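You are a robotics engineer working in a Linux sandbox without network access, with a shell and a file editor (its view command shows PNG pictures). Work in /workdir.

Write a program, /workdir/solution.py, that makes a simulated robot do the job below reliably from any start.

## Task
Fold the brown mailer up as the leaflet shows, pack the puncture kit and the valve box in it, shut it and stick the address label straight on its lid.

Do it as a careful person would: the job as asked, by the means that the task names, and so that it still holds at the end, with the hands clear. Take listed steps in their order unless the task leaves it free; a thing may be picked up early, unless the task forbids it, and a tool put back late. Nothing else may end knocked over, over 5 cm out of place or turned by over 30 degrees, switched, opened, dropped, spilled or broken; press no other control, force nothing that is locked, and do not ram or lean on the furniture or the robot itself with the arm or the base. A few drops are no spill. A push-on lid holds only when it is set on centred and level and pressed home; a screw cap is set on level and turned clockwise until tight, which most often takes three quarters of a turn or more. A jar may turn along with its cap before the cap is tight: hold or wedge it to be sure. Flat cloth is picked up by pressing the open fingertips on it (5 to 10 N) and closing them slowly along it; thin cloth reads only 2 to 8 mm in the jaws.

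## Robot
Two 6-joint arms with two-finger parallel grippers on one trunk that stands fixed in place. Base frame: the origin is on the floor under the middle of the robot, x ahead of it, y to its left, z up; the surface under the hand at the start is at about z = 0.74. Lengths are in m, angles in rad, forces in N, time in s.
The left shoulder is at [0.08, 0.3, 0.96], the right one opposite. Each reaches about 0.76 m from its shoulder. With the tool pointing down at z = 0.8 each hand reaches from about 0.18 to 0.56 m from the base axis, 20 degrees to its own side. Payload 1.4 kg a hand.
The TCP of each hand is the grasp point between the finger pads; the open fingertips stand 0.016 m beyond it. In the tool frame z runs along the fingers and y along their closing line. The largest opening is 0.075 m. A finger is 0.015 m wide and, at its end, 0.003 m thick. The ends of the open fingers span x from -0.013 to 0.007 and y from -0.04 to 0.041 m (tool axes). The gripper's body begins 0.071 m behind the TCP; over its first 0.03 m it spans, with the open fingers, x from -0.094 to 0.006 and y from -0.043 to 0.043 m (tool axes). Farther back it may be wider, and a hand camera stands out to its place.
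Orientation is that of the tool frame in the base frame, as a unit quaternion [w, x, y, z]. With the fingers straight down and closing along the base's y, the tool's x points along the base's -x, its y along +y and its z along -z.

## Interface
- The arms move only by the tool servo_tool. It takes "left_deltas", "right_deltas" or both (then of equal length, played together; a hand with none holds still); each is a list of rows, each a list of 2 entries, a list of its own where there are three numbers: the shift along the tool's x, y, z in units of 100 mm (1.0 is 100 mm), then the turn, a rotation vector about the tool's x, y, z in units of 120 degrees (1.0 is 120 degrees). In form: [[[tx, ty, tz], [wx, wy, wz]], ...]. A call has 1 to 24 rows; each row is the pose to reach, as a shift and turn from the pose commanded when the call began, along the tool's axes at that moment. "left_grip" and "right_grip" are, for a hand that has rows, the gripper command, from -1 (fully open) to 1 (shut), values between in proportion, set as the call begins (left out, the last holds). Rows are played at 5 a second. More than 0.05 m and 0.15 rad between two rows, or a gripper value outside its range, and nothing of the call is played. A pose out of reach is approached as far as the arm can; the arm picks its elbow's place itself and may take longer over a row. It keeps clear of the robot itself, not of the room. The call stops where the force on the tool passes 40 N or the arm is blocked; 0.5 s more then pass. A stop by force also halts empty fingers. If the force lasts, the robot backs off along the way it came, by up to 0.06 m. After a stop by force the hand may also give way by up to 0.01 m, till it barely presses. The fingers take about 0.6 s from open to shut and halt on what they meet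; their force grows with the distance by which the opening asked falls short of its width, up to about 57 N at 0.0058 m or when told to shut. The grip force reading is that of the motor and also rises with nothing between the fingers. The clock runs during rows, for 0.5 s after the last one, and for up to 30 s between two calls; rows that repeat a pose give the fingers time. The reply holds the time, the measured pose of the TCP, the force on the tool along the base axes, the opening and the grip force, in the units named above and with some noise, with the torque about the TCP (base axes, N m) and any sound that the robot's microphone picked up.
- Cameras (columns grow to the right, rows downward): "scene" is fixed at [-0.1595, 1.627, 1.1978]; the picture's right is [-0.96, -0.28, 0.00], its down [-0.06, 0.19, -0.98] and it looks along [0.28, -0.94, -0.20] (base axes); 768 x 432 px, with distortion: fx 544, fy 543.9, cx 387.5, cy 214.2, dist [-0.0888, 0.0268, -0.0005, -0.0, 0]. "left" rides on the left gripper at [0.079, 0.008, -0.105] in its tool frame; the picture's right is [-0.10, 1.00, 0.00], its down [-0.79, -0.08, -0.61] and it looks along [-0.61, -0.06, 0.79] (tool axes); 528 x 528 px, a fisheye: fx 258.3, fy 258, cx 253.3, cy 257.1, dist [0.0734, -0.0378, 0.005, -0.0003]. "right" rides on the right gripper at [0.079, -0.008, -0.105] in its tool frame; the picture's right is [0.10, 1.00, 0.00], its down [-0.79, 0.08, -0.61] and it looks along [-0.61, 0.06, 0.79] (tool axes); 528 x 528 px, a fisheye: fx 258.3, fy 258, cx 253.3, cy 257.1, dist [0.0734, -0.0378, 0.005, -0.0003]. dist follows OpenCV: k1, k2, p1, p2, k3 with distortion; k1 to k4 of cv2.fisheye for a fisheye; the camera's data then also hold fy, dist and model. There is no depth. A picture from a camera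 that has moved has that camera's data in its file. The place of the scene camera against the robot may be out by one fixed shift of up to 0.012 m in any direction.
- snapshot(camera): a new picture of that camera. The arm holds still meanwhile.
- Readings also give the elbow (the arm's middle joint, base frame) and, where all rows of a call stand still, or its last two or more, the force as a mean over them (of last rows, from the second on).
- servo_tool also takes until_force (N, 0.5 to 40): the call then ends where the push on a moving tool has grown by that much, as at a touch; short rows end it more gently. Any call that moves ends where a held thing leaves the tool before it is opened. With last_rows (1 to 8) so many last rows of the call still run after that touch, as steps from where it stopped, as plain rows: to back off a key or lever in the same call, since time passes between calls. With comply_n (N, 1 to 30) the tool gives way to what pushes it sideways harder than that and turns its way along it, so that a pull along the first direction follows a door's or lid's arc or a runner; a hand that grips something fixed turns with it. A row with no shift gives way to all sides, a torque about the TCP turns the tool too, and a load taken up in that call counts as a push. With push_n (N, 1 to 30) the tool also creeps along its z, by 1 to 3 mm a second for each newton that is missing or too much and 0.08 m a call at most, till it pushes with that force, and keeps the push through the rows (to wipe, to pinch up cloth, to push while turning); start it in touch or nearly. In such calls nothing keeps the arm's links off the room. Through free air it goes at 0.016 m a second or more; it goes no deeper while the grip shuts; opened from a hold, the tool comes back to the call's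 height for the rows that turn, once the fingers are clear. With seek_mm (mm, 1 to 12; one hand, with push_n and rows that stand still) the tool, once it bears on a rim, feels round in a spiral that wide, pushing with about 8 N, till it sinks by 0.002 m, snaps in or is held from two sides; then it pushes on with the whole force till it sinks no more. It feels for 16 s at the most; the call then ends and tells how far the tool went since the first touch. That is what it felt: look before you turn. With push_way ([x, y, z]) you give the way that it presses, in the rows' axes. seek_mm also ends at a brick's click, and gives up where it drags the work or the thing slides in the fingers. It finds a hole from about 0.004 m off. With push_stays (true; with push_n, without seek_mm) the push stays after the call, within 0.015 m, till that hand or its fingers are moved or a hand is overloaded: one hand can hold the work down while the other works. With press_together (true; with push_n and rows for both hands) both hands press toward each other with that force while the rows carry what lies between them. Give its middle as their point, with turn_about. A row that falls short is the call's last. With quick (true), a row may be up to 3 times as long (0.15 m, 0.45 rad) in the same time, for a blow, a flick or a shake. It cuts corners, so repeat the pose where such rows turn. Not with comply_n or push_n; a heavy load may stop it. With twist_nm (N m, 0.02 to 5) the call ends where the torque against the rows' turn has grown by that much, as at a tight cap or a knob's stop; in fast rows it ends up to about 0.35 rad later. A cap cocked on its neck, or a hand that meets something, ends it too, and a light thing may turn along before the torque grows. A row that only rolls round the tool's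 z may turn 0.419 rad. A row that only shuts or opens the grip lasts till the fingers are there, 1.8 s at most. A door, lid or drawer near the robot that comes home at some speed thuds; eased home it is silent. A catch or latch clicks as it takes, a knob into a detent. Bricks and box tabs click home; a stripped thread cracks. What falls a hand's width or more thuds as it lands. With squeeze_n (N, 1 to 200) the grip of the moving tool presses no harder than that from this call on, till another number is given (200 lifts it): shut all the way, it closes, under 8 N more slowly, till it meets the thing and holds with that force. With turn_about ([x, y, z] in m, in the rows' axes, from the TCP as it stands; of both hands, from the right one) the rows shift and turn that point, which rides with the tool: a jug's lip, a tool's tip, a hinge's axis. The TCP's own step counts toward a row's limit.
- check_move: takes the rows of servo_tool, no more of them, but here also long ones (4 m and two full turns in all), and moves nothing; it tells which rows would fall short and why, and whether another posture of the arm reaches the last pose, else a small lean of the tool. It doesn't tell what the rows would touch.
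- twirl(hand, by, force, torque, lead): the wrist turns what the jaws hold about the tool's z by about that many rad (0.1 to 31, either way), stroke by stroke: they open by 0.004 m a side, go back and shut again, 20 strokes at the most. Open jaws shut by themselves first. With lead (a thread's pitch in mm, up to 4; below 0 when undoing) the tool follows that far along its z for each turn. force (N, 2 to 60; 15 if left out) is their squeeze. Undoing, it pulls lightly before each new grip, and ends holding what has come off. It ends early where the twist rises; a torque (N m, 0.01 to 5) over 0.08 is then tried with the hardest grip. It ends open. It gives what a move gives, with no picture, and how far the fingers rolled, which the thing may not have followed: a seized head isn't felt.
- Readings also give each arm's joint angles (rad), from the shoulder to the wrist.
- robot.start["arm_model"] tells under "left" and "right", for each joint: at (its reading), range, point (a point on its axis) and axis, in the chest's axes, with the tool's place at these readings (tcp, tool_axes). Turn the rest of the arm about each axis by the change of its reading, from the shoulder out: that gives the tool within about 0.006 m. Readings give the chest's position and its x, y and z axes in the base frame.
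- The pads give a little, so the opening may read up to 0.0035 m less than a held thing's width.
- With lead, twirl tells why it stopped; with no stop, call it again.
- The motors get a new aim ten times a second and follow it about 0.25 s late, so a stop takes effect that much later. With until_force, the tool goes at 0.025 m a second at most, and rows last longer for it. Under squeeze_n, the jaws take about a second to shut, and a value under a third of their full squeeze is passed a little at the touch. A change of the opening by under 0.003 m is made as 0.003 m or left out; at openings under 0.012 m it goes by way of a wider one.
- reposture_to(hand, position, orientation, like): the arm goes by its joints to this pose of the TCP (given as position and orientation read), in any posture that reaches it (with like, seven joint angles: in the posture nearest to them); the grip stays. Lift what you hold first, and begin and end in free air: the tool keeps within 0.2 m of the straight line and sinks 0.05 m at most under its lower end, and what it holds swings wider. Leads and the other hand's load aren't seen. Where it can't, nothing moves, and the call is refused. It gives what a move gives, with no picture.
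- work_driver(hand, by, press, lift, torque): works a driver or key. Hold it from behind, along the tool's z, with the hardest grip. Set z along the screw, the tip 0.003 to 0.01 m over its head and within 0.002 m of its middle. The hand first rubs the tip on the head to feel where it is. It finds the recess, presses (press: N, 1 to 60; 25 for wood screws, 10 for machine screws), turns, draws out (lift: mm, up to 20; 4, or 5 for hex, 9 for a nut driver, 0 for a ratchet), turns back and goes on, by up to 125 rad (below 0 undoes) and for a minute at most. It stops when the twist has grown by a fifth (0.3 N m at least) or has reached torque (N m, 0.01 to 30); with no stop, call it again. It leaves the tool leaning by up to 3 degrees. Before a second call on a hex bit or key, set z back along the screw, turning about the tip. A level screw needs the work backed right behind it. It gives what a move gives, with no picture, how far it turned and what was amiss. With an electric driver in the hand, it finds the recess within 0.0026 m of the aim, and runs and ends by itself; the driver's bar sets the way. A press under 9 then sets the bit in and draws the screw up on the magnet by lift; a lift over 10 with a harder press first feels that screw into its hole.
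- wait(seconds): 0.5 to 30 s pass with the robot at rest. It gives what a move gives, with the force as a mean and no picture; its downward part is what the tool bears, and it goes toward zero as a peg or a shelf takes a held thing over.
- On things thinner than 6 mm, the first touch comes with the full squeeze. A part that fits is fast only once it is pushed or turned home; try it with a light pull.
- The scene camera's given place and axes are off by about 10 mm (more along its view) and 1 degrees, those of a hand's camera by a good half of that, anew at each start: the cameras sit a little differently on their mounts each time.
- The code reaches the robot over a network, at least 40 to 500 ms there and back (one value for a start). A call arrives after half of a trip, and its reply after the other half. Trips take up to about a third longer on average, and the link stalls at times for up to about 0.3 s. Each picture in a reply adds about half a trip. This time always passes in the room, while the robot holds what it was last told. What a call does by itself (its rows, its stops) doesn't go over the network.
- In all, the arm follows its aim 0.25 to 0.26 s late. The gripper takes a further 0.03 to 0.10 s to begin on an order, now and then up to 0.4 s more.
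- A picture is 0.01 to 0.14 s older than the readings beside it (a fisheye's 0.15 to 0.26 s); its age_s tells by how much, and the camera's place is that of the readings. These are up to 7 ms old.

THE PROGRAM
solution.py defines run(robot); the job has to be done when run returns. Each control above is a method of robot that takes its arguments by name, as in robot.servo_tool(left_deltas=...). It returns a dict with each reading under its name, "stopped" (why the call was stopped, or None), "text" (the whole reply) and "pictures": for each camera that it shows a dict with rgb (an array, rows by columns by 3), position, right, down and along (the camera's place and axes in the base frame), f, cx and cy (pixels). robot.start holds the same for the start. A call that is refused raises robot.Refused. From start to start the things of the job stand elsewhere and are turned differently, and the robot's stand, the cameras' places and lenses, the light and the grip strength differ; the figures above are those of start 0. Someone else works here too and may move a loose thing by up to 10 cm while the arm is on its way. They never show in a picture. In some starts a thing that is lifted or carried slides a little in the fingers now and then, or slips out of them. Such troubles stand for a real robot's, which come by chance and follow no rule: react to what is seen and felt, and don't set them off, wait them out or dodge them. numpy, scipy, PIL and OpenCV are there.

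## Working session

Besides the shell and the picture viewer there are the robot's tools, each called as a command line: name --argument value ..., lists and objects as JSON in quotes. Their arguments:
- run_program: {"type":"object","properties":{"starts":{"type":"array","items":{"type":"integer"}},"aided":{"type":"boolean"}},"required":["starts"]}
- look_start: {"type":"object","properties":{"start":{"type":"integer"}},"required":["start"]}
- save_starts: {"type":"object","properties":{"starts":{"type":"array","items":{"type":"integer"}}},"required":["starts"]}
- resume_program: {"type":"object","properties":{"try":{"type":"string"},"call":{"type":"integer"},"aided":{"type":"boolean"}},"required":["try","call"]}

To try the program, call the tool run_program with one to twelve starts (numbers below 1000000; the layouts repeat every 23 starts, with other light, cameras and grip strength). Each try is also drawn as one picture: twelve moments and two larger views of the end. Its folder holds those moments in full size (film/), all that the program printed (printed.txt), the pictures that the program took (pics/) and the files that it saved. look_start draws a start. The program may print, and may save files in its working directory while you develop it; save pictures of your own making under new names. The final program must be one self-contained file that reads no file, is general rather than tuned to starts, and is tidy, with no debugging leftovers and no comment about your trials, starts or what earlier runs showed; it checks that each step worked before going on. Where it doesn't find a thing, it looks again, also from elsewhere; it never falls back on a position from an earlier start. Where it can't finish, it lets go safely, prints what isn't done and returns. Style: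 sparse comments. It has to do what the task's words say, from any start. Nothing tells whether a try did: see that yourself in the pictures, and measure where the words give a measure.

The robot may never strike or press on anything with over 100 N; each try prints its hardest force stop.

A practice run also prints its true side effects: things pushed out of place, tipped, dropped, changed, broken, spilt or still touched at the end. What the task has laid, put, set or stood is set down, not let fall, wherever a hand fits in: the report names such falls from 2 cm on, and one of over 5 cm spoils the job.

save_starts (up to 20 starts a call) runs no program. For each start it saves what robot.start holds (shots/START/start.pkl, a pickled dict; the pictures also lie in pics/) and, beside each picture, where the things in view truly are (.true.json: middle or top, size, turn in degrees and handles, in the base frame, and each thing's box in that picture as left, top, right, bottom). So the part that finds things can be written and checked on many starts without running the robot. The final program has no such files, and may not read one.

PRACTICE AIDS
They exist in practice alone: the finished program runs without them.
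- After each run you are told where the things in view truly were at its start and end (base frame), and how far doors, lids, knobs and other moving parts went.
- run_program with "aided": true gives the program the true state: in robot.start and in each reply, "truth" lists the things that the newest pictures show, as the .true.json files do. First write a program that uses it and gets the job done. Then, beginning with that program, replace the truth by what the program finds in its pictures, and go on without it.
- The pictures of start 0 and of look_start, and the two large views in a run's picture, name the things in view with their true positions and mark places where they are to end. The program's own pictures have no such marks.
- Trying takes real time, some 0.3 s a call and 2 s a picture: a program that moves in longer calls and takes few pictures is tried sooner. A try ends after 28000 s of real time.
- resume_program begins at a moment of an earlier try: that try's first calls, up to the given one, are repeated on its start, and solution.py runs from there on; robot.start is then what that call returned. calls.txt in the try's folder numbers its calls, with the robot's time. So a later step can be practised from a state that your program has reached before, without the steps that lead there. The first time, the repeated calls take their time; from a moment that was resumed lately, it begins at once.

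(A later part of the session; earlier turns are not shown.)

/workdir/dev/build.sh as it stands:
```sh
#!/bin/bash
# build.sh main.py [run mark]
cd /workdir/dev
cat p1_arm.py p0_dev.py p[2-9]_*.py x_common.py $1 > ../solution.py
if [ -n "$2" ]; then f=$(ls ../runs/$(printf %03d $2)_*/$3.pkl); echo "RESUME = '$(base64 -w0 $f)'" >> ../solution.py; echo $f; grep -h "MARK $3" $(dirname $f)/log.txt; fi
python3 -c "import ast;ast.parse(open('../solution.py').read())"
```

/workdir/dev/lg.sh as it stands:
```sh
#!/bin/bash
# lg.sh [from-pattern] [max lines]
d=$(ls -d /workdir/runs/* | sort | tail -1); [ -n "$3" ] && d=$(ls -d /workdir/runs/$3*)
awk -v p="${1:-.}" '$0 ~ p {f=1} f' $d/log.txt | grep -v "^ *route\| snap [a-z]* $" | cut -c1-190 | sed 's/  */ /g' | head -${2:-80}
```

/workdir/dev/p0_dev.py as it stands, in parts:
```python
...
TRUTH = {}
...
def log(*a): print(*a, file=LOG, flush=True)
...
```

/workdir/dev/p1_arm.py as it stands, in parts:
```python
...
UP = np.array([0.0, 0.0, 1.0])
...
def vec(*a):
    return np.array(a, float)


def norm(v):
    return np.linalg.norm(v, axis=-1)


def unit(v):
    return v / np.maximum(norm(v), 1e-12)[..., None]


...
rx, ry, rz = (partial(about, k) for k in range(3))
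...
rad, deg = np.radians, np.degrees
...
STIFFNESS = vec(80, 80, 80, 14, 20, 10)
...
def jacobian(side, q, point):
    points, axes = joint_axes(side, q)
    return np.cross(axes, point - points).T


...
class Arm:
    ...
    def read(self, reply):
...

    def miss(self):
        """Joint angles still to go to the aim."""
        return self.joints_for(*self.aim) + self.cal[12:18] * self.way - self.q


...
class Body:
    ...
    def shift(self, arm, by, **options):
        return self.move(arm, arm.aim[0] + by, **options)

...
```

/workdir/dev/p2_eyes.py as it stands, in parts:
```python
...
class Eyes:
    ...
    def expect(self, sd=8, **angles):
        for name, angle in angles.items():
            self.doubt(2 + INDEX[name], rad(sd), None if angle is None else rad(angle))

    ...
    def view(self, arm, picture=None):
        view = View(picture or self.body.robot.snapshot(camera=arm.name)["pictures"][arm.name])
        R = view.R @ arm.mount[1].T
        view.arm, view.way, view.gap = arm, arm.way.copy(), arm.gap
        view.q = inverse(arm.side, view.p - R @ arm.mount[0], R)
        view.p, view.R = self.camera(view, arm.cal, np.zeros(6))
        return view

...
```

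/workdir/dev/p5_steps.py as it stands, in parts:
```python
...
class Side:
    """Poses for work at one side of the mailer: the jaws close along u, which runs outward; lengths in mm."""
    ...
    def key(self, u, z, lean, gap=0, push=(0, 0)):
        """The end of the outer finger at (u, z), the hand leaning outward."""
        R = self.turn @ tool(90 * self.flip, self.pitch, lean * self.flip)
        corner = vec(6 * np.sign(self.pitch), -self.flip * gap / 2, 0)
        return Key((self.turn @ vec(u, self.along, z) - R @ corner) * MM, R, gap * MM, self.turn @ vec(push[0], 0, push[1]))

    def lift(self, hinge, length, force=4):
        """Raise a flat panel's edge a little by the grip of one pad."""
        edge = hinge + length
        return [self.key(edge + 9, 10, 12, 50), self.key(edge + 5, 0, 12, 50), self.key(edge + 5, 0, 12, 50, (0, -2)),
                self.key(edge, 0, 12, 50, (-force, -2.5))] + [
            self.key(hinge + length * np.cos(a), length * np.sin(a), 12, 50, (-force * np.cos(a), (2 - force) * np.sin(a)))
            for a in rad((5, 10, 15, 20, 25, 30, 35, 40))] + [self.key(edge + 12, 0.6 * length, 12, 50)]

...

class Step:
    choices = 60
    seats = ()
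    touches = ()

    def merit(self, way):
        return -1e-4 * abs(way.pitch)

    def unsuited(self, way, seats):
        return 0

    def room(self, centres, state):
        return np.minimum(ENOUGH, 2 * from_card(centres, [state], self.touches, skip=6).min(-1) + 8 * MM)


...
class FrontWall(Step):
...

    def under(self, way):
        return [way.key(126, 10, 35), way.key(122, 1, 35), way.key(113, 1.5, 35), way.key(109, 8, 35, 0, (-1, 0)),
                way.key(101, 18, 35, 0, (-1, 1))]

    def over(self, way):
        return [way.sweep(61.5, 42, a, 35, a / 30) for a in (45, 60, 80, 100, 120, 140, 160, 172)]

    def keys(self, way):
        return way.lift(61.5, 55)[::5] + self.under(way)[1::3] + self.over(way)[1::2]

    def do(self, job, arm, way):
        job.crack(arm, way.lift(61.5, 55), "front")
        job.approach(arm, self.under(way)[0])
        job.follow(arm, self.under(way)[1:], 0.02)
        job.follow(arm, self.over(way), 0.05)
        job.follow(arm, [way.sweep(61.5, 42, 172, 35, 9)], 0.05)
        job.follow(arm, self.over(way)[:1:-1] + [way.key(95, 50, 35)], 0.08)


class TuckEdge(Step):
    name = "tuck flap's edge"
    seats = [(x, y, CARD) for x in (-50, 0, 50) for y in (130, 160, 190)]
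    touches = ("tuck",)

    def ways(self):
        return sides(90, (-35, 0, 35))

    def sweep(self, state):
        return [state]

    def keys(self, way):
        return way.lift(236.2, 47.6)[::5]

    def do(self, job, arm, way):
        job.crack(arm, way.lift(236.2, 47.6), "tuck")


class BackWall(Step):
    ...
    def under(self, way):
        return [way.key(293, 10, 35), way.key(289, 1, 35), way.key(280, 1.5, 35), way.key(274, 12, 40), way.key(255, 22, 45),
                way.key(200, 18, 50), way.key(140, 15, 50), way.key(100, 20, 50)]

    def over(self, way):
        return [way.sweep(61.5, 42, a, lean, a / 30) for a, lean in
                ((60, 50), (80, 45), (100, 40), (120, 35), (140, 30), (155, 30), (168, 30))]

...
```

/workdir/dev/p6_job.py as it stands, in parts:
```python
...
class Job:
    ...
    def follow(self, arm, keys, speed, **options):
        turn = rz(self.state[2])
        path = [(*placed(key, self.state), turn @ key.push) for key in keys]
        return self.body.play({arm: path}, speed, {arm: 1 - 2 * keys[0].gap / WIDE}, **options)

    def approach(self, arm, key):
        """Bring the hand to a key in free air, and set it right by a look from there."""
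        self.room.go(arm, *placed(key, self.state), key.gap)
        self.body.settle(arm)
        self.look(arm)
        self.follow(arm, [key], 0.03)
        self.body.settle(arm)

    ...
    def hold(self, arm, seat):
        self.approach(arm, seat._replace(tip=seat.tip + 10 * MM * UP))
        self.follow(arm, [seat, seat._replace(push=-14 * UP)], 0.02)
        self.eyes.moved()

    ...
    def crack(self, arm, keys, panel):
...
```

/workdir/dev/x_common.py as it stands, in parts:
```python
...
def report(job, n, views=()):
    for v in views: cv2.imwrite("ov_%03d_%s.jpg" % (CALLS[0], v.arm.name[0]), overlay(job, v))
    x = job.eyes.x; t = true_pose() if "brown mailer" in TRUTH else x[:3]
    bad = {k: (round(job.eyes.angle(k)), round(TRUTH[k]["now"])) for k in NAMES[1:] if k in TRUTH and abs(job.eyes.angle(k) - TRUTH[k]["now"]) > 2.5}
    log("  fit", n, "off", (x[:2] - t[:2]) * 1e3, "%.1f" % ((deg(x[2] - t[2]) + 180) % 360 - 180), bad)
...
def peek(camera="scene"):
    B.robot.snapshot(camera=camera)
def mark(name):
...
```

resume_program --try "runs/019_start13" --call 27 --aided true

```text
start 13: the program ran to its end; ended at 96 s after 34 calls; force stops 0; side effects: spares box is still touched; picture: runs/020_start13/film.png
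truly, at the start (base frame, m): brown mailer middle [0.39, -0.017, 0.741], turned -42.0 degrees; puncture kit middle [0.247, 0.293, 0.748], turned 168.0 degrees; brown mailer inside top [0.393, -0.014, 0.743], turned -42.0 degrees; valve box middle [0.396, 0.38, 0.748], turned 95.0 degrees; address label middle [0.316, -0.325, 0.815], turned -114.0 degrees; brown mailer front wall middle [0.331, -0.083, 0.741], turned to 0.0 degrees (shut 90.0, open 0.0); brown mailer right front ear middle [0.412, -0.154, 0.741], turned to -0.0 degrees (shut 90.0, open 0.0); brown mailer left front ear middle [0.252, -0.012, 0.741], turned to -0.0 degrees (shut 90.0, open 0.0); brown mailer left back ear middle [0.368, 0.12, 0.741], turned to 0.0 degrees (shut 90.0, open 0.0); brown mailer left lid wing middle [0.44, 0.177, 0.741], turned to 0.0 degrees (shut 90.0, open 0.0); brown mailer left inner wall middle [0.261, 0.097, 0.741], turned to 0.0 degrees (shut 90.0, open 0.0); brown mailer right outer wall middle [0.473, -0.091, 0.741], turned to 0.0 degrees (shut 90.0, open 0.0); brown mailer left wall top middle [0.284, 0.077, 0.741], turned to 0.0 degrees (shut 90.0, open 0.0); brown mailer left outer wall middle [0.307, 0.057, 0.741], turned to 0.0 degrees (shut 90.0, open 0.0); brown mailer right wall top middle [0.496, -0.111, 0.741], turned to 0.0 degrees (shut 90.0, open 0.0); label feeder middle [0.34, -0.335, 0.777], turned -114.0 degrees
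truly, at the end (base frame, m): brown mailer middle [0.391, -0.017, 0.741], turned -41.0 degrees; puncture kit middle [0.247, 0.293, 0.748], turned 168.0 degrees; brown mailer inside top [0.394, -0.014, 0.743], turned -41.0 degrees; valve box middle [0.396, 0.38, 0.748], turned 95.0 degrees; address label middle [0.316, -0.325, 0.815], turned -114.0 degrees; brown mailer front wall middle [0.333, -0.083, 0.742], turned to 0.2 degrees (shut 90.0, open 0.0); brown mailer left outer wall middle [0.307, 0.056, 0.742], turned to 0.0 degrees (shut 90.0, open 0.0); brown mailer back wall middle [0.45, 0.051, 0.741], turned to 0.0 degrees (shut 90.0, open 0.0); brown mailer left back ear middle [0.368, 0.12, 0.742], turned to 0.0 degrees (shut 90.0, open 0.0); brown mailer right front ear middle [0.414, -0.153, 0.742], turned to -0.0 degrees (shut 90.0, open 0.0); brown mailer left wall top middle [0.284, 0.077, 0.742], turned to -0.0 degrees (shut 90.0, open 0.0); brown mailer left inner wall middle [0.261, 0.097, 0.742], turned to -0.0 degrees (shut 90.0, open 0.0); brown mailer left front ear middle [0.252, -0.012, 0.742], turned to 0.0 degrees (shut 90.0, open 0.0); brown mailer right outer wall middle [0.474, -0.09, 0.742], turned to 0.0 degrees (shut 90.0, open 0.0); brown mailer lid middle [0.507, 0.116, 0.741], turned to -0.0 degrees (shut 90.0, open 0.0); brown mailer left lid wing middle [0.439, 0.178, 0.742], turned to 0.0 degrees (shut 90.0, open 0.0)
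truly, parts that move: brown mailer front wall turns from 90 (shut) to 0 (open) degrees: 0 at the start, 0 to 4.3 on the way, 0.2 at the end; brown mailer right front ear turns from 90 (shut) to 0 (open) degrees: -0 at the start, -0 to -0 on the way, -0 at the end; brown mailer left front ear turns from 90 (shut) to 0 (open) degrees: -0 at the start, -0 to -0 on the way, 0 at the end; brown mailer left back ear turns from 90 (shut) to 0 (open) degrees: 0 at the start, 0 to 0 on the way, 0 at the end; brown mailer left lid wing turns from 90 (shut) to 0 (open) degrees: 0 at the start, 0 to 0 on the way, 0 at the end; brown mailer left inner wall turns from 90 (shut) to 0 (open) degrees: 0 at the start, 0 to 0 on the way, -0 at the end; brown mailer right outer wall turns from 90 (shut) to 0 (open) degrees: 0 at the start, 0 to 0 on the way, 0 at the end; brown mailer left wall top turns from 90 (shut) to 0 (open) degrees: 0 at the start, 0 to 0 on the way, -0 at the end
```

```bash
cd /workdir && dev/lg.sh
```

```text
28 r [ 34.2 -104.6 14.8] e [-0.8 -3.5 -0.4] F [ 0. -0. 2.] g 50.3 
29 r [ 36.2 -99.5 15.1] e [ 1.2 1.5 -0.1] F [-0. -1. 1.] g 50.3 
 fit 125 off [-6.6 2.3] 1.5 {}
31 r [ 35.4 -101.4 13.6] e [ 0.4 -0.4 -1.6] F [-1. -2. 1.] g 50.3 
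32 r [ 34.2 -96.3 6.9] e [-0.8 0.7 1.7] F [ 0. -2. 5.] g 50.3 
33 r [ 35.4 -91.1 7.3] e [0.4 1. 2.1] F [-0. -5. 3.] g 50.7 mailer=(390, -17, 741, -41, 0)
34 r [ 35.6 -90.4 11.8] e [ 0.6 0.8 -2.9] F [ 0. -3. -2.] g 50.7 front=4
35 r [ 41.7 -71.3 29.7] e [ 6.7 17.4 5.7] F [ 1. -0. -0.] g 50.3 front=1
36 r [ 43. -64. 37.6] e [ 8. 20.7 4.9] F [-1. -0. -0.] g 50.3 
37 r [ 41.5 -61.3 44.4] e [ 6.5 17.9 3.8] F [ 1. -1. -1.] g 50.3 
39 r [ 35.2 -103.3 35.6] e [ 0.2 0.7 -2.6] F [ 1. 2. -1.] g 50.3 
40 r [ 36. -125.6 8.9] e [ 1. 0.4 -1.1] F [-1. 1. 2.] g 0.0 
 fit 136 off [-6.5 2.1] 0.4 {'front': (5, 1)}
42 r [ 34.9 -126.3 7.9] e [-0.1 -0.3 -2.1] F [ 0. -1. 1.] g 0.0 
43 r [ 35.8 -121.4 2.5] e [0.8 0.6 1.5] F [-0. -5. 5.] g 0.0 
44 r [ 35.8 -119.8 2.8] e [ 0.8 -6.8 1.3] F [ 1. -11. 12.] g 0.0 
45 r [ 35.3 -115.8 3.6] e [ 0.3 -6.8 -4.4] F [ 1. -7. 2.] g 0.0 mailer=(391, -17, 741, -41, 0)
46 r [ 40.3 -93.7 23.2] e [5.3 7.3 5.2] F [ 0. -1. -2.] g 0.0 front=0
48 r [ 41.2 -83.6 36.3] e [ 6.2 10.1 7.5] F [-0. -0. -2.] g 0.0 
49 r [ 41. -71.8 44.5] e [ 6. 13.8 8.3] F [-0. 0. -1.] g 0.0 
50 r [ 40.8 -55.7 52.9] e [ 5.8 16.5 10.7] F [-1. -2. -0.] g 0.0 
51 r [ 39.3 -41.2 53.9] e [ 4.3 16.4 10.5] F [ 0. -1. 1.] g 0.0 
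52 r [ 37.9 -31.6 45.5] e [ 2.9 11.9 5.8] F [-0. -2. -0.] g 0.0 
53 r [ 34.8 -27.7 29.7] e [-0.2 3.8 -1.4] F [-1. -1. 2.] g 0.0 
54 r [ 31.2 -30.4 7.9] e [ -3.8 -7.1 -11.3] F [-1. -1. 2.] g 0.0 
55 r [ 31.4 -29. 5. ] e [-3.6 -8.6 -5.8] F [ 0. -5. 8.] g 0.0 
58 r [ 34.4 -93.9 48.3] e [-0.6 1.1 -1.7] F [-1. 1. -2.] g 0.0 
60 r [ 34.5 -94.3 48.1] e [-0.5 0.7 -1.9] F [ 0. 1. -2.] g 0.0 
```

```bash
cd /workdir && ls runs/019_start13/pics/*right.png | tr '\n' ' '; python3 - <<'EOF'
import cv2,glob,numpy as np
fs=sorted(glob.glob('/workdir/runs/019_start13/pics/*right.png'))[-12:]
ims=[]
for f in fs:
    im=cv2.imread(f)[::-1,::-1][260:330,295:365]
    im=cv2.resize(np.clip(im*1.5,0,255).astype(np.uint8),(350,350),interpolation=cv2.INTER_CUBIC); cv2.putText(im,f[-13:-4],(3,16),0,0.55,(0,255,255),1); ims.append(im)
ims=[ims[k] for k in (1,4,7,10,2,5,8,11)]
cv2.imwrite('tmp/a.png',np.vstack([np.hstack(ims[:4]),np.hstack(ims[4:])]))
EOF
```

```text
runs/019_start13/pics/000_right.png runs/019_start13/pics/003_right.png runs/019_start13/pics/006_right.png runs/019_start13/pics/008_right.png runs/019_start13/pics/011_right.png runs/019_start13/pics/039_right.png runs/019_start13/pics/046_right.png runs/019_start13/pics/050_right.png runs/019_start13/pics/057_right.png runs/019_start13/pics/066_right.png runs/019_start13/pics/070_right.png runs/019_start13/pics/076_right.png runs/019_start13/pics/082_right.png runs/019_start13/pics/085_right.png runs/019_start13/pics/092_right.png runs/019_start13/pics/100_right.png runs/019_start13/pics/103_right.png 
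```

View /workdir/tmp/a.png

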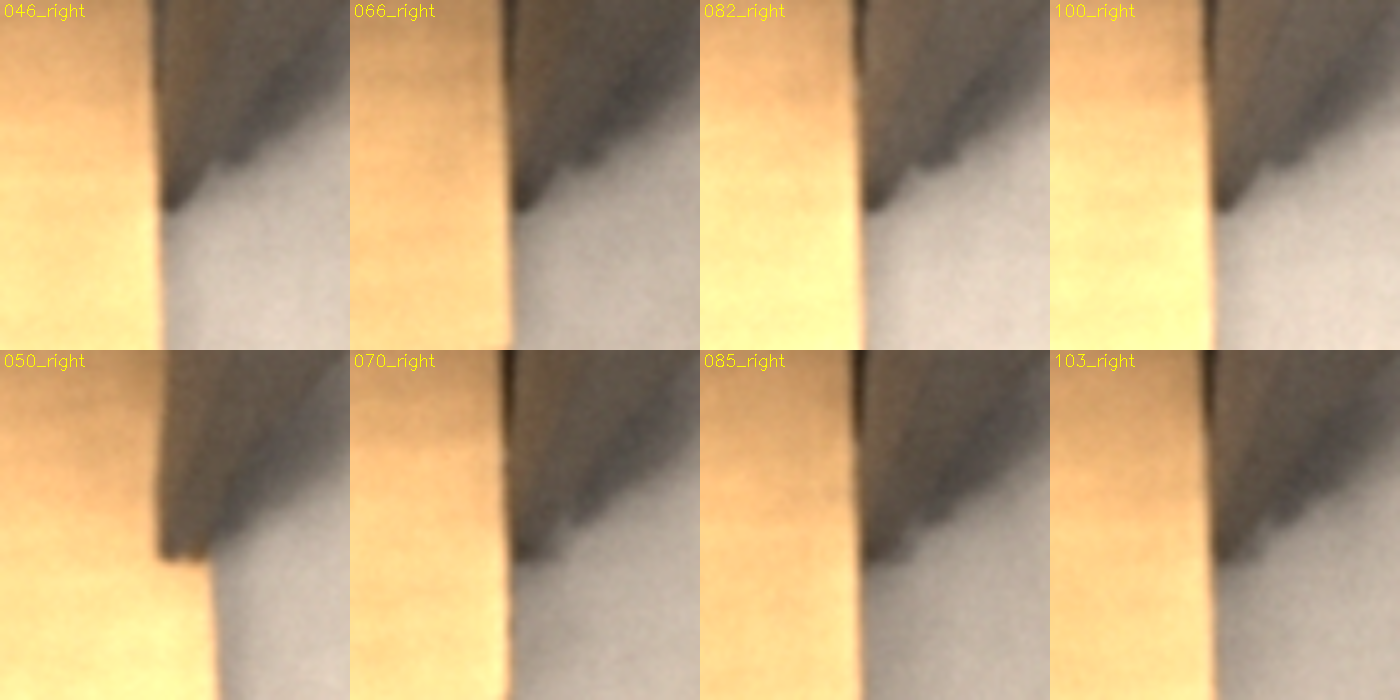

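```bash
cd /workdir && grep -v snap runs/014_start6/log.txt | sed -n '26,40p' | cut -c1-150 | sed 's/  */ /g'; cd dev; cat > e11.py <<'EOF'
def main():
    arm = B.right
    globals()["trace"] = lambda *a: None
    def now():
        return [t["now"] for t in B.reply["truth"] if t["name"].endswith("front wall")][0]
    def rel(k):
        tip, R = arm.pose
        return (rz(-E.x[2]) @ (tip - arm.aim[0])) * 1e3
    for lean, gap, F, flip in ((0, 0, 4, 1), (9, 0, 4, 1), (5, 75, 4, 1), (12, 50, 4, 1), (20, 50, 4, 1), (-8, 0, 4, 1), (5, 75, 6, 1), (0, 0, 6, 1)):
        way = Side(-90, flip, 35, 0); edge = 116.5 + (2.5 if gap == 0 else 0)
        J.approach(arm, way.key(edge + 9, 10, lean, gap))
        J.follow(arm, [way.key(edge + 5, 0, lean, gap), way.key(edge + 5, 0, lean, gap, (0, -2))], 0.02); z0 = rel(0)[2]
        J.follow(arm, [way.key(edge, 0, lean, gap, (-F, -2.5))], 0.01)
        out = ["start %.1f z0 %.1f" % (now(), z0), "(%.1f %.1f)" % tuple(rel(0)[1:])]
        for z in (3, 5, 7, 9, 11):
            J.follow(arm, [way.key(edge - z * z / 110, z, lean, gap, (-F, -F * z / 55))], 0.02)
            out.append("| y %.1f z %.1f edge %.1f F%d" % (rel(0)[1], rel(0)[2] + z - z0, 55 * rad(now()), arm.force[2]))
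            if now() > 7.5 or rel(0)[1] > 8: break
        log(lean, gap, F, *out)
        J.follow(arm, [way.key(edge + 10, 14, lean, gap)], 0.05)
        J.follow(arm, [way.key(105, 14, 12, gap), way.key(105, 3, 12, gap, (0, -3))], 0.05)
        J.follow(arm, [way.key(105, 14, 12, gap)], 0.05)
EOF
sed -i 's/"ov_%03d_%s.jpg"/"ov_%03d_%s.jpg"/' x_common.py; ./build.sh e11.py 19 held
```

```text
24 r [70.1 -0.4 10.4] e [ 0.1 -0.4 -1.6] F [ 1. -1. 1.] g 0.0 
25 r [68.5 2.5 12.7] e [-1.5 2.5 0.7] F [ 2. -1. -1.] g 0.0 
26 r [70.8 -0.1 11.4] e [ 0.8 -0.1 -0.6] F [-1. 0. -1.] g 0.0 
 fit 159 [339.8 128.4] -106.91370965296161 tipM [70.9 0.7 9.2]
28 r [72.7 -1. 2.5] e [ 2.7 -1. -0.5] F [1. 0. 1.] g 0.0 
29 r [74.5 -1.6 -0.5] e [ 4.5 -1.6 -3.5] F [ 2. 1. 12.] g 0.0 
 fit 142 [339.5 128.6] -106.99684685811863 tipM [73.8 -0.8 0.6]
31 l [-108.4 -83.1 16.7] e [ 0.9 -3.1 -1.1] F [ 0. -1. 1.] g 74.9 
32 l [-109.7 -80.7 16.8] e [-0.4 -0.7 -0.9] F [ 2. -1. -0.] g 74.9 
33 l [-108.6 -82. 17.3] e [ 0.8 -2. -0.5] F [-1. 1. -1.] g 74.9 
34 l [-110. -76.8 18.4] e [-0.6 3.2 0.6] F [-1. -1. -1.] g 74.9 
 fit 74 [339.8 127.8] -107.00540805531902 tipM [-110.9 -76.9 18.4]
36 l [-105.1 -79.9 7.9] e [-0.8 0.1 0.1] F [-1. 1. 3.] g 74.9 
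37 l [-105.2 -80. 7.8] e [-0.9 -0. 0.1] F [-1. 0. 2.] g 74.9 
38 l [-98.1 -80.1 8.3] e [ 1.9 -0.1 0.5] F [-5. 1. 1.] g 74.9 
../runs/019_start13/held.pkl
MARK held 27
```

resume_program --try "runs/019_start13" --call 27 --aided true

```text
start 13: the program ran to its end; ended at 183 s after 104 calls; force stops 0; side effects: spares box is still touched; picture: runs/021_start13/film.png
truly, at the start (base frame, m): brown mailer middle [0.39, -0.017, 0.741], turned -42.0 degrees; puncture kit middle [0.247, 0.293, 0.748], turned 168.0 degrees; brown mailer inside top [0.393, -0.014, 0.743], turned -42.0 degrees; valve box middle [0.396, 0.38, 0.748], turned 95.0 degrees; address label middle [0.316, -0.325, 0.815], turned -114.0 degrees; brown mailer front wall middle [0.331, -0.083, 0.741], turned to 0.0 degrees (shut 90.0, open 0.0); brown mailer right front ear middle [0.412, -0.154, 0.741], turned to -0.0 degrees (shut 90.0, open 0.0); brown mailer left front ear middle [0.252, -0.012, 0.741], turned to -0.0 degrees (shut 90.0, open 0.0); brown mailer left back ear middle [0.368, 0.12, 0.741], turned to 0.0 degrees (shut 90.0, open 0.0); brown mailer left lid wing middle [0.44, 0.177, 0.741], turned to 0.0 degrees (shut 90.0, open 0.0); brown mailer left inner wall middle [0.261, 0.097, 0.741], turned to 0.0 degrees (shut 90.0, open 0.0); brown mailer right outer wall middle [0.473, -0.091, 0.741], turned to 0.0 degrees (shut 90.0, open 0.0); brown mailer left wall top middle [0.284, 0.077, 0.741], turned to 0.0 degrees (shut 90.0, open 0.0); brown mailer left outer wall middle [0.307, 0.057, 0.741], turned to 0.0 degrees (shut 90.0, open 0.0); brown mailer right wall top middle [0.496, -0.111, 0.741], turned to 0.0 degrees (shut 90.0, open 0.0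); label feeder middle [0.34, -0.335, 0.777], turned -114.0 degrees
truly, at the end (base frame, m): brown mailer middle [0.394, -0.015, 0.741], turned -39.0 degrees; puncture kit middle [0.247, 0.293, 0.748], turned 168.0 degrees; brown mailer inside top [0.396, -0.012, 0.743], turned -39.0 degrees; valve box middle [0.396, 0.38, 0.748], turned 95.0 degrees; address label middle [0.316, -0.325, 0.815], turned -114.0 degrees; brown mailer front wall middle [0.337, -0.084, 0.741], turned to -0.0 degrees (shut 90.0, open 0.0); brown mailer left outer wall middle [0.308, 0.055, 0.742], turned to 0.0 degrees (shut 90.0, open 0.0); brown mailer back wall middle [0.45, 0.054, 0.742], turned to 0.0 degrees (shut 90.0, open 0.0); brown mailer right front ear middle [0.421, -0.151, 0.742], turned to 0.0 degrees (shut 90.0, open 0.0); brown mailer left back ear middle [0.367, 0.121, 0.742], turned to 0.0 degrees (shut 90.0, open 0.0); brown mailer left wall top middle [0.284, 0.075, 0.742], turned to -0.0 degrees (shut 90.0, open 0.0); brown mailer left inner wall middle [0.261, 0.094, 0.742], turned to -0.0 degrees (shut 90.0, open 0.0); brown mailer left front ear middle [0.255, -0.015, 0.742], turned to 0.0 degrees (shut 90.0, open 0.0); brown mailer right outer wall middle [0.479, -0.086, 0.742], turned to 0.0 degrees (shut 90.0, open 0.0); brown mailer right wall top middle [0.503, -0.105, 0.742], turned to 0.0 degrees (shut 90.0, open 0.0); brown mailer lid middle [0.506, 0.121, 0.742], turned to -0.0 degrees (shut 90.0, open 0.0)
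truly, parts that move: brown mailer front wall turns from 90 (shut) to 0 (open) degrees: 0 at the start, 0 to 5.7 on the way, -0 at the end; brown mailer right front ear turns from 90 (shut) to 0 (open) degrees: -0 at the start, -0 to -0 on the way, 0 at the end; brown mailer left front ear turns from 90 (shut) to 0 (open) degrees: -0 at the start, -0 to -0 on the way, 0 at the end; brown mailer left back ear turns from 90 (shut) to 0 (open) degrees: 0 at the start, 0 to 0 on the way, 0 at the end; brown mailer left lid wing turns from 90 (shut) to 0 (open) degrees: 0 at the start, 0 to 0 on the way, 0 at the end; brown mailer left inner wall turns from 90 (shut) to 0 (open) degrees: 0 at the start, 0 to 0 on the way, -0 at the end; brown mailer right outer wall turns from 90 (shut) to 0 (open) degrees: 0 at the start, 0 to 0 on the way, 0 at the end; brown mailer left wall top turns from 90 (shut) to 0 (open) degrees: 0 at the start, 0 to 0 on the way, -0 at the end
```

```bash
cd /workdir && grep start $(ls -d runs/* | tail -1)/log.txt
```

```text
0 0 4 start 0.0 z0 1.0 (1.9 1.3) | y 2.4 z 1.9 edge 1.0 F-1 | y 1.9 z 3.0 edge 2.1 F-1 | y 1.6 z 3.5 edge 2.8 F-2 | y 1.8 z 5.7 edge 4.8 F-2 | y 1.5 z 6.4 edge 5.5 F-2
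9 0 4 start -0.0 z0 0.8 (1.6 1.2) | y 2.0 z 1.5 edge 0.3 F-1 | y 1.7 z 3.1 edge 1.9 F-2 | y 1.7 z 4.0 edge 2.2 F-2 | y 21.4 z 15.3 edge 1.2 F-1
5 75 4 start 0.0 z0 0.6 (-0.2 0.8) | y 1.2 z 1.2 edge 0.0 F-2 | y 1.5 z 2.0 edge 0.6 F-2 | y 1.4 z 3.6 edge 2.2 F-3 | y 1.1 z 4.9 edge 3.5 F-3 | y 0.8 z 6.0 edge 4.5 F-2
12 50 4 start 0.0 z0 0.8 (1.5 1.5) | y 2.3 z 1.7 edge 0.5 F0 | y 2.1 z 2.0 edge 0.7 F-1 | y 1.8 z 4.0 edge 2.3 F-1 | y 1.7 z 5.3 edge 3.3 F-2 | y 14.6 z 13.0 edge 1.0 F-2
20 50 4 start 0.0 z0 0.5 (1.1 1.2) | y 1.8 z 2.3 edge 1.1 F-1 | y 2.0 z 3.8 edge 2.1 F-2 | y 14.5 z 11.7 edge 1.2 F-2
-8 0 4 start -0.0 z0 0.5 (2.3 0.4) | y 2.6 z 1.7 edge 1.2 F-1 | y 2.8 z 3.4 edge 2.6 F-1 | y 2.8 z 4.6 edge 3.6 F-2 | y 19.3 z 9.9 edge 1.1 F-1
5 75 6 start 0.0 z0 -0.1 (2.2 0.8) | y 3.3 z 2.0 edge 0.6 F-1 | y 3.6 z 4.1 edge 2.5 F-2 | y 3.5 z 5.0 edge 3.3 F-2 | y 4.5 z 7.5 edge 5.1 F-1 | y 26.6 z 16.0 edge 0.7 F-1
0 0 6 start -0.0 z0 0.7 (5.4 2.8) | y 5.6 z 2.9 edge 0.2 F-1 | y 6.0 z 4.7 edge 1.6 F-2 | y 27.8 z 10.5 edge 1.2 F-2
```

```bash
cd /workdir/dev; cat > e11.py <<'EOF'
def main():
    arm = B.right
    globals()["trace"] = lambda *a: None
    def now():
        return [t["now"] for t in B.reply["truth"] if t["name"].endswith("front wall")][0]
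    def rel(k):
        tip, R = arm.pose
        return (rz(-E.x[2]) @ (tip - arm.aim[0])) * 1e3
    B.shift(B.left, 0, push=(0, 0, -28)); log("holder", B.left.force)
    for lean, gap, F, top, flatten in ((0, 0, 8, 9, 1), (5, 75, 8, 9, 1), (12, 50, 10, 9, 1), (8, 50, 4, 30, 0), (16, 50, 4, 30, 0), (24, 50, 4, 30, 0), (30, 50, 4, 30, 0)):
        way = Side(-90, 1, 35, 0); edge = 116.5 + (2.5 if gap == 0 else 0)
        J.approach(arm, way.key(edge + 9, 10, lean, gap))
        J.follow(arm, [way.key(edge + 5, 0, lean, gap), way.key(edge + 5, 0, lean, gap, (0, -3))], 0.02); z0 = rel(0)[2]
        J.follow(arm, [way.key(edge, 0, lean, gap, (-F, -2 - F / 2))], 0.01)
        out = ["start %.1f z0 %.1f" % (now(), z0), "(%.1f %.1f F %d %d)" % (*rel(0)[1:], *(rz(-E.x[2]) @ arm.force)[1:])]
        for z in (3, 6, 9, 12, 15, 18, 22, 26, 30):
            J.follow(arm, [way.key(edge - z * z / 110, z, lean, gap, (-F, -F * z / 55))], 0.02)
            out.append("| y %.1f z %.1f edge %.1f F%.1f" % (rel(0)[1], rel(0)[2] + z - z0, 55 * rad(now()), arm.force[2]))
            if now() > top or rel(0)[1] > 8: break
        log(lean, gap, F, *out)
        J.follow(arm, [way.key(edge + 10, 14, lean, gap)], 0.05)
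        if flatten:
            J.follow(arm, [way.key(105, 14, 12, gap), way.key(105, 3, 12, gap, (0, -3))], 0.05)
            J.follow(arm, [way.key(105, 14, 12, gap)], 0.05)
        if now() > 8: break
EOF
./build.sh e11.py 19 held
```

```text
../runs/019_start13/held.pkl
MARK held 27
```

resume_program --try "runs/019_start13" --call 27 --aided true

```text
start 13: the program ran to its end; ended at 149 s after 76 calls; force stops 0; side effects: spares box is still touched; picture: runs/022_start13/film.png
truly, at the start (base frame, m): brown mailer middle [0.39, -0.017, 0.741], turned -42.0 degrees; puncture kit middle [0.247, 0.293, 0.748], turned 168.0 degrees; brown mailer inside top [0.393, -0.014, 0.743], turned -42.0 degrees; valve box middle [0.396, 0.38, 0.748], turned 95.0 degrees; address label middle [0.316, -0.325, 0.815], turned -114.0 degrees; brown mailer front wall middle [0.331, -0.083, 0.741], turned to 0.0 degrees (shut 90.0, open 0.0); brown mailer right front ear middle [0.412, -0.154, 0.741], turned to -0.0 degrees (shut 90.0, open 0.0); brown mailer left front ear middle [0.252, -0.012, 0.741], turned to -0.0 degrees (shut 90.0, open 0.0); brown mailer left back ear middle [0.368, 0.12, 0.741], turned to 0.0 degrees (shut 90.0, open 0.0); brown mailer left lid wing middle [0.44, 0.177, 0.741], turned to 0.0 degrees (shut 90.0, open 0.0); brown mailer left inner wall middle [0.261, 0.097, 0.741], turned to 0.0 degrees (shut 90.0, open 0.0); brown mailer right outer wall middle [0.473, -0.091, 0.741], turned to 0.0 degrees (shut 90.0, open 0.0); brown mailer left wall top middle [0.284, 0.077, 0.741], turned to 0.0 degrees (shut 90.0, open 0.0); brown mailer left outer wall middle [0.307, 0.057, 0.741], turned to 0.0 degrees (shut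 90.0, open 0.0); brown mailer right wall top middle [0.496, -0.111, 0.741], turned to 0.0 degrees (shut 90.0, open 0.0); label feeder middle [0.34, -0.335, 0.777], turned -114.0 degrees
truly, at the end (base frame, m): brown mailer middle [0.393, -0.015, 0.741], turned -40.0 degrees; puncture kit middle [0.247, 0.293, 0.748], turned 168.0 degrees; brown mailer inside top [0.396, -0.012, 0.743], turned -40.0 degrees; valve box middle [0.396, 0.38, 0.748], turned 95.0 degrees; address label middle [0.316, -0.325, 0.815], turned -114.0 degrees; brown mailer front wall middle [0.337, -0.084, 0.742], turned to 0.6 degrees (shut 90.0, open 0.0); brown mailer left outer wall middle [0.308, 0.055, 0.742], turned to 0.0 degrees (shut 90.0, open 0.0); brown mailer back wall middle [0.45, 0.053, 0.742], turned to 0.0 degrees (shut 90.0, open 0.0); brown mailer left back ear middle [0.367, 0.12, 0.742], turned to 0.0 degrees (shut 90.0, open 0.0); brown mailer right front ear middle [0.42, -0.151, 0.742], turned to 0.0 degrees (shut 90.0, open 0.0); brown mailer left wall top middle [0.284, 0.075, 0.742], turned to -0.0 degrees (shut 90.0, open 0.0); brown mailer left inner wall middle [0.261, 0.094, 0.742], turned to -0.0 degrees (shut 90.0, open 0.0); brown mailer left front ear middle [0.255, -0.015, 0.742], turned to 0.0 degrees (shut 90.0, open 0.0); brown mailer right outer wall middle [0.479, -0.086, 0.742], turned to 0.0 degrees (shut 90.0, open 0.0); brown mailer lid middle [0.506, 0.121, 0.742], turned to -0.0 degrees (shut 90.0, open 0.0); brown mailer left lid wing middle [0.436, 0.181, 0.742], turned to 0.0 degrees (shut 90.0, open 0.0)
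truly, parts that move: brown mailer front wall turns from 90 (shut) to 0 (open) degrees: 0 at the start, 0 to 9.9 on the way, 0.6 at the end; brown mailer right front ear turns from 90 (shut) to 0 (open) degrees: -0 at the start, -0 to -0 on the way, 0 at the end; brown mailer left front ear turns from 90 (shut) to 0 (open) degrees: -0 at the start, -0 to -0 on the way, 0 at the end; brown mailer left back ear turns from 90 (shut) to 0 (open) degrees: 0 at the start, 0 to 0 on the way, 0 at the end; brown mailer left lid wing turns from 90 (shut) to 0 (open) degrees: 0 at the start, 0 to 0 on the way, 0 at the end; brown mailer left inner wall turns from 90 (shut) to 0 (open) degrees: 0 at the start, 0 to 0 on the way, -0 at the end; brown mailer right outer wall turns from 90 (shut) to 0 (open) degrees: 0 at the start, 0 to 0 on the way, 0 at the end; brown mailer left wall top turns from 90 (shut) to 0 (open) degrees: 0 at the start, 0 to 0 on the way, -0 at the end
```

```bash
cd /workdir && grep "start\|holder" $(ls -d runs/* | tail -1)/log.txt
```

```text
holder [ 0.2  1.3 28. ]
0 0 8 start -0.0 z0 1.0 (3.1 1.4 F -7 6) | y 3.6 z 2.1 edge 0.8 F-1.4 | y 3.4 z 4.3 edge 3.1 F-1.7 | y 3.5 z 7.2 edge 6.1 F-2.0 | y 3.4 z 9.0 edge 7.7 F-1.3 | y 43.3 z 23.1 edge 0.1 F-1.4
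5 75 8 start -0.0 z0 1.0 (3.0 1.2 F -7 6) | y 3.6 z 1.2 edge 0.1 F-1.2 | y 3.4 z 4.0 edge 3.2 F-2.1 | y 3.3 z 5.7 edge 4.7 F-2.5 | y 3.1 z 7.9 edge 6.6 F-3.3 | y 2.3 z 8.8 edge 7.7 F-3.2 | y 1.9 z 10.9 edge 9.5 F-3.2
12 50 10 start -0.0 z0 0.7 (2.9 1.6 F -9 5) | y 4.5 z 2.6 edge 0.7 F-2.1 | y 4.6 z 5.3 edge 3.0 F-4.0 | y 4.9 z 7.8 edge 5.3 F-2.0 | y 4.7 z 9.1 edge 6.6 F-2.9 | y 49.7 z 33.5 edge 0.1 F-1.4
8 50 4 start 0.0 z0 1.0 (-1.3 0.8 F -5 5) | y 3.9 z 2.3 edge 0.3 F-1.1 | y 4.1 z 3.0 edge 0.6 F-0.9 | y 17.8 z 11.5 edge 0.6 F-1.6
16 50 4 start 0.0 z0 -0.1 (2.7 0.4 F -5 5) | y 3.7 z 2.7 edge 1.3 F-1.6 | y 18.6 z 15.9 edge 1.0 F-0.6
24 50 4 start 0.5 z0 -1.2 (2.3 -0.3 F -4 2) | y 3.1 z 2.7 edge 1.3 F-1.9 | y 14.8 z 14.7 edge 1.0 F-1.2
30 50 4 start 0.7 z0 -2.2 (2.0 -1.0 F -1 1) | y 14.2 z 15.4 edge 0.6 F-1.7
```

```bash
cd /workdir/dev; python3 - <<'EOF'
s=open('e11.py').read()
s=s.replace("((0, 0, 8, 9, 1), (5, 75, 8, 9, 1), (12, 50, 10, 9, 1), (8, 50, 4, 30, 0), (16, 50, 4, 30, 0), (24, 50, 4, 30, 0), (30, 50, 4, 30, 0))","((5, 75, 11, 40, 0), (5, 75, 8, 40, 0), (5, 75, 14, 40, 0))")
s=s.replace("(3, 6, 9, 12, 15, 18, 22, 26, 30)","(4, 8, 12, 15, 18, 21, 24, 27, 30, 34)").replace("(-F, -F * z / 55)","(-F, -F * z / 55 + min(z / 4, 2.5))")
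s=s.replace("-28","-31").replace("rel(0)[1] > 8","rel(0)[1] > 12")
s=s.replace("        if now() > 8: break\n",'''        log("start after", now())
        if now() > 5: break
    globals()["trace"] = TR
    step = FrontWall()
    E.expect(5, front=now())
    J.approach(arm, step.under(way)[0])
    for k in step.under(way)[1:]: J.follow(arm, [k], 0.02)
    J.eyes.view(arm)
    for k in step.over(way): J.follow(arm, [k], 0.05)
    J.eyes.view(arm); peek()
    for k in step.over(way)[:1:-1] + [way.key(95, 50, 35)]: J.follow(arm, [k._replace(push=k.push*0)], 0.08)
    B.robot.wait(seconds=5); B.shift(arm, 0); peek()
''').replace("    arm = B.right\n","    arm = B.right; TR = trace\n")
open('e11.py','w').write(s)
EOF
./build.sh e11.py 19 held
```

```text
../runs/019_start13/held.pkl
MARK held 27
```

resume_program --try "runs/019_start13" --call 27 --aided true

```text
start 13: the program ran to its end; ended at 128 s after 58 calls; force stops 3, the hardest at 47 N; side effects: spares box is still touched; picture: runs/023_start13/film.png
truly, at the start (base frame, m): brown mailer middle [0.39, -0.017, 0.741], turned -42.0 degrees; puncture kit middle [0.247, 0.293, 0.748], turned 168.0 degrees; brown mailer inside top [0.393, -0.014, 0.743], turned -42.0 degrees; valve box middle [0.396, 0.38, 0.748], turned 95.0 degrees; address label middle [0.316, -0.325, 0.815], turned -114.0 degrees; brown mailer front wall middle [0.331, -0.083, 0.741], turned to 0.0 degrees (shut 90.0, open 0.0); brown mailer right front ear middle [0.412, -0.154, 0.741], turned to -0.0 degrees (shut 90.0, open 0.0); brown mailer left front ear middle [0.252, -0.012, 0.741], turned to -0.0 degrees (shut 90.0, open 0.0); brown mailer left back ear middle [0.368, 0.12, 0.741], turned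 to 0.0 degrees (shut 90.0, open 0.0); brown mailer left lid wing middle [0.44, 0.177, 0.741], turned to 0.0 degrees (shut 90.0, open 0.0); brown mailer left inner wall middle [0.261, 0.097, 0.741], turned to 0.0 degrees (shut 90.0, open 0.0); brown mailer right outer wall middle [0.473, -0.091, 0.741], turned to 0.0 degrees (shut 90.0, open 0.0); brown mailer left wall top middle [0.284, 0.077, 0.741], turned to 0.0 degrees (shut 90.0, open 0.0); brown mailer left outer wall middle [0.307, 0.057, 0.741], turned to 0.0 degrees (shut 90.0, open 0.0); brown mailer right wall top middle [0.496, -0.111, 0.741], turned to 0.0 degrees (shut 90.0, open 0.0); label feeder middle [0.34, -0.335, 0.777], turned -114.0 degrees
truly, at the end (base frame, m): brown mailer middle [0.421, 0.05, 0.742], turned -24.0 degrees; puncture kit middle [0.247, 0.293, 0.748], turned 168.0 degrees; brown mailer inside top [0.423, 0.054, 0.743], turned -24.0 degrees; valve box middle [0.396, 0.38, 0.748], turned 95.0 degrees; address label middle [0.316, -0.325, 0.815], turned -114.0 degrees; brown mailer front wall middle [0.385, -0.031, 0.746], turned to 10.3 degrees (shut 90.0, open 0.0); brown mailer left outer wall middle [0.32, 0.095, 0.742], turned to 0.0 degrees (shut 90.0, open 0.0); brown mailer left front ear middle [0.288, 0.014, 0.746], turned to -0.0 degrees (shut 90.0, open 0.0); brown mailer left wall top middle [0.292, 0.108, 0.742], turned to -0.0 degrees (shut 90.0, open 0.0); brown mailer back wall middle [0.458, 0.131, 0.742], turned to -0.0 degrees (shut 90.0, open 0.0); brown mailer left back ear middle [0.359, 0.174, 0.742], turned to 0.0 degrees (shut 90.0, open 0.0); brown mailer left inner wall middle [0.264, 0.12, 0.742], turned to 0.0 degrees (shut 90.0, open 0.0);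 brown mailer right front ear middle [0.484, -0.073, 0.746], turned to -0.0 degrees (shut 90.0, open 0.0); brown mailer right outer wall middle [0.523, 0.005, 0.742], turned to 0.0 degrees (shut 90.0, open 0.0); brown mailer right wall top middle [0.551, -0.008, 0.742], turned to -0.0 degrees (shut 90.0, open 0.0); brown mailer right back ear middle [0.555, 0.086, 0.742], turned to 0.1 degrees (shut 90.0, open 0.0)
truly, parts that move: brown mailer front wall turns from 90 (shut) to 0 (open) degrees: 0 at the start, 0 to 28.1 on the way, 10.3 at the end; brown mailer right front ear turns from 90 (shut) to 0 (open) degrees: -0 at the start, -0 to -0 on the way, -0 at the end; brown mailer left front ear turns from 90 (shut) to 0 (open) degrees: -0 at the start, -0 to -0 on the way, -0 at the end; brown mailer left back ear turns from 90 (shut) to 0 (open) degrees: 0 at the start, 0 to 0 on the way, 0 at the end; brown mailer left lid wing turns from 90 (shut) to 0 (open) degrees: 0 at the start, 0 to 0 on the way, 0 at the end; brown mailer left inner wall turns from 90 (shut) to 0 (open) degrees: 0 at the start, 0 to 0 on the way, 0 at the end; brown mailer right outer wall turns from 90 (shut) to 0 (open) degrees: 0 at the start, 0 to 0 on the way, 0 at the end; brown mailer left wall top turns from 90 (shut) to 0 (open) degrees: 0 at the start, 0 to 0 on the way, -0 at the end
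```

```bash
cd /workdir && grep "start\|holder" $(ls -d runs/* | tail -1)/log.txt; dev/lg.sh | tail -26
```

```text
holder [ 0.4  1.4 30.7]
5 75 11 start -0.0 z0 1.1 (3.3 1.5 F -8 5) | y 5.0 z 3.7 edge 2.2 F-1.9 | y 69.4 z 40.1 edge 0.8 F-0.8
start after 0.8
5 75 8 start 0.8 z0 1.4 (4.1 1.8 F -6 5) | y 4.8 z 4.1 edge 3.6 F-2.7 | y 4.6 z 7.3 edge 6.9 F-2.9 | y 4.5 z 9.7 edge 9.4 F-3.7 | y 4.1 z 10.9 edge 10.4 F-2.9 | y 3.4 z 13.4 edge 13.0 F-3.8 | y 3.4 z 15.9 edge 15.6 F-4.4 | y 2.9 z 18.1 edge 17.7 F-4.9 | y 2.9 z 21.0 edge 21.0 F-4.3 | y 2.7 z 24.0 edge 24.3 F-3.3 | y 1.7 z 26.4 edge 27.0 F-3.3
start after 8.8
66 r [ 35. -108.2 18.2] e [ 0. -14.5 -10.6] F [ 0. -5. -4.] g 0.0 front=22
67 r [ 35. -107.2 20.1] e [ -0. -21.6 -16. ] F [ 2. -7. -3.] g 0.0 front=24
68 r [ 34.9 -107.4 18.9] e [ -0.1 -35.2 -23.3] F [ 2. -11. 1.] g 0.0 front=23
69 r [ 35. -108.7 12.1] e [ -0. -51.1 -31.3] F [ 3. -13. 2.] g 0.0 front=14
70 r [ 35.2 -109.2 3.1] e [ 0.2 -65.6 -36.5] F [ 3. -18. 8.] g 0.0 front=5
71 r [ 34.8 -108.7 2.1] e [ -0.2 -77.1 -29.1] F [ 4. -25. 23.] g 0.0 
72 r [ 34.2 -112.8 3.4] e [ -0.8 -89.6 -15.7] F [ 1. -0. 2.] g 0.0 mailer=(398, -9, 741, -38, 0) front=8
 !! stopped in row 3 (right hand): the force on the tool passed its limit at 44 N (the readings are from after the stop); the commanded pose is now the measured one ['stops so far: 1, the 
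73 r [ 36.8 -106.8 1.9] e [ 1.8 -86.4 -8.9] F [-0. -1. 2.] g 0.0 mailer=(399, -9, 742, -37, 0) front=7
 !! stopped in row 8 (right hand): the force on the tool passed its limit at 47 N (the readings are from after the stop); the commanded pose is now the measured one ['stops so far: 2, the 
76 r [ 37.8 -95.3 2.2] e [ 2.8 -74.9 -8.6] F [ 0. -0. 1.] g 0.0 mailer=(404, 0, 741, -36, 0) front=8
 !! stopped in row 6 (right hand): the force on the tool passed its limit at 40 N (the readings are from after the stop); the commanded pose is now the measured one ['stops so far: 3, the 
77 r [ 40. -34.2 9.2] e [ 5. -11. -9.9] F [-1. -4. 1.] g 0.0 mailer=(421, 49, 742, -24, 0) front=14
 !! None ['stops so far: 3, the hardest at 47 N']
78 r [ 35.6 -33.3 27.4] e [ 0.6 -1.7 -3.8] F [ 1. 1. -1.] g 0.0 mailer=(421, 50, 742, -24, 0) front=10
 !! None ['stops so far: 3, the hardest at 47 N']
79 r [ 34.8 -43.1 37.6] e [-0.2 0.4 -2. ] F [-0. 1. -1.] g 0.0 
 !! None ['stops so far: 3, the hardest at 47 N']
80 r [ 36.2 -55.8 42.4] e [ 1.2 1.9 -1.1] F [ 0. 2. -1.] g 0.0 
 !! None ['stops so far: 3, the hardest at 47 N']
81 r [ 34.7 -71.5 41.1] e [-0.3 0.8 -1.1] F [ 0. 3. -0.] g 0.0 
 !! None ['stops so far: 3, the hardest at 47 N']
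82 r [ 34.8 -93.5 48.7] e [-0.2 1.5 -1.3] F [-0. 1. -1.] g 0.0 
 !! None ['stops so far: 3, the hardest at 47 N']
84 r [ 34.9 -93.8 48.7] e [-0.1 1.2 -1.3] F [ 0. 1. -1.] g 0.0 
 !! None ['stops so far: 3, the hardest at 47 N']
```

```bash
cd /workdir/dev; python3 - <<'EOF'
s=open('p1_arm.py').read()
s=s.replace('''    def miss(self):
''','''    def shortfall(self, way):
        """The further force along way that would bring the fingertip to its aim."""
        give = ((jacobian(self.side, self.q, self.aim[0]).T @ way) ** 2 / STIFFNESS).sum()
        return (self.aim[0] - self.tip) @ way / give

    def miss(self):
''')
open('p1_arm.py','w').write(s)
s=open('p6_job.py').read()
s=s.replace('''    def approach(self''','''    def bear(self, arm, keys, speed=0.05, most=20):
        """Follow the keys against a resistance, pushing harder or softer than they say as it turns out to need."""
        extra = 0
        for key in keys:
            force = np.clip(norm(key.push) + extra, 0.01, most)
            if not self.follow(arm, [key._replace(push=unit(key.push) * force)], speed):
                break
            extra = force + np.clip(0.8 * arm.shortfall(unit(arm.push)), -3, 3) - norm(key.push)
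            log("    bear %.1f" % force)  # DEV
        return force

    def approach(self''')
s=s.replace("-14 * UP","-28 * UP")
open('p6_job.py','w').write(s)
s=open('p5_steps.py').read()
a=s.index("    def lift("); b=s.index("class Step:")
s=s[:a]+'''    def lift(self, hinge, length, force=8):
        """Raise a flat panel's edge a little by the grip of one fingertip."""
        edge, key = hinge + length, partial(self.key, lean=5, gap=75)
        return [key(edge + 9, 10), key(edge + 5, 0), key(edge + 5, 0, push=(0, -3)), key(edge, 0, push=(-force, -6))] + [
            key(edge - z * z / (2 * length), z, push=(-force, min(z / 4, 2.5) - force * z / length))
            for z in (4, 8, 12, 16, 20, 25, 30, 34)] + [key(edge + 12, 25)]

    def sweep(self, hinge, length, angle, lean, force, depth=11):
        """The shut fingers behind a panel at angle: its edge bears on their side until their end bears on it."""
        slope = rad(min(lean - 9, 90 - angle))
        c, s = np.cos(rad(angle)), np.sin(rad(angle))
        u = hinge + length * c + 3.5 * np.cos(slope) - depth * np.sin(slope)
        z = 1.5 + length * s - 3.5 * np.sin(slope) - depth * np.cos(slope)
        return self.key(u, z, lean, 0, force * vec(-np.cos(slope), np.sin(slope)))


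'''+s[b:]
a=s.index("    def under(self, way):\n        return [way.key(126"); b=s.index("class TuckEdge")
s=s[:a]+'''    def under(self, way):
        return [way.key(126, 10, 38), way.key(120, 0, 38), way.key(113, 0, 38, 0, (-2, -1))]

    def over(self, way):
        return [way.sweep(61.5, 55, a, 38, 6) for a in (18, 26, 35, 45, 58, 72, 86, 100, 115, 130, 145, 160, 170)]

    def keys(self, way):
        return way.lift(61.5, 55)[::5] + self.under(way)[1:2] + self.over(way)[3::3]

    def do(self, job, arm, way):
        job.crack(arm, way.lift(61.5, 55), "front")
        job.approach(arm, self.under(way)[0])
        job.follow(arm, self.under(way)[1:], 0.02)
        job.bear(arm, self.over(way))


'''+s[b:]
open('p5_steps.py','w').write(s)
EOF
cat > e11.py <<'EOF'
def main():
    arm = B.right; step = FrontWall(); way = Side(-90, 1, 35, 0)
    B.shift(B.left, 0, push=(0, 0, -30))
    for k in range(4):
        J.crack(arm, way.lift(61.5, 55), "front")
        if TRUTH["front"]["now"] > 6: break
    mark("cracked")
    J.approach(arm, step.under(way)[0])
    J.follow(arm, step.under(way)[1:], 0.02)
    J.bear(arm, step.over(way))
    J.eyes.view(arm); peek()
    for k in step.over(way)[:4:-2] + [way.key(95, 50, 35)]: J.follow(arm, [k._replace(push=k.push*0)], 0.08)
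    B.robot.wait(seconds=5); B.shift(arm, 0); peek()
EOF
./build.sh e11.py 19 held; sed -i "s/\"left joints\", /\"left joints\", \"stops so far\", /" p0_dev.py;  ./build.sh e11.py 19 held
```

```text
../runs/019_start13/held.pkl
MARK held 27
../runs/019_start13/held.pkl
MARK held 27
```

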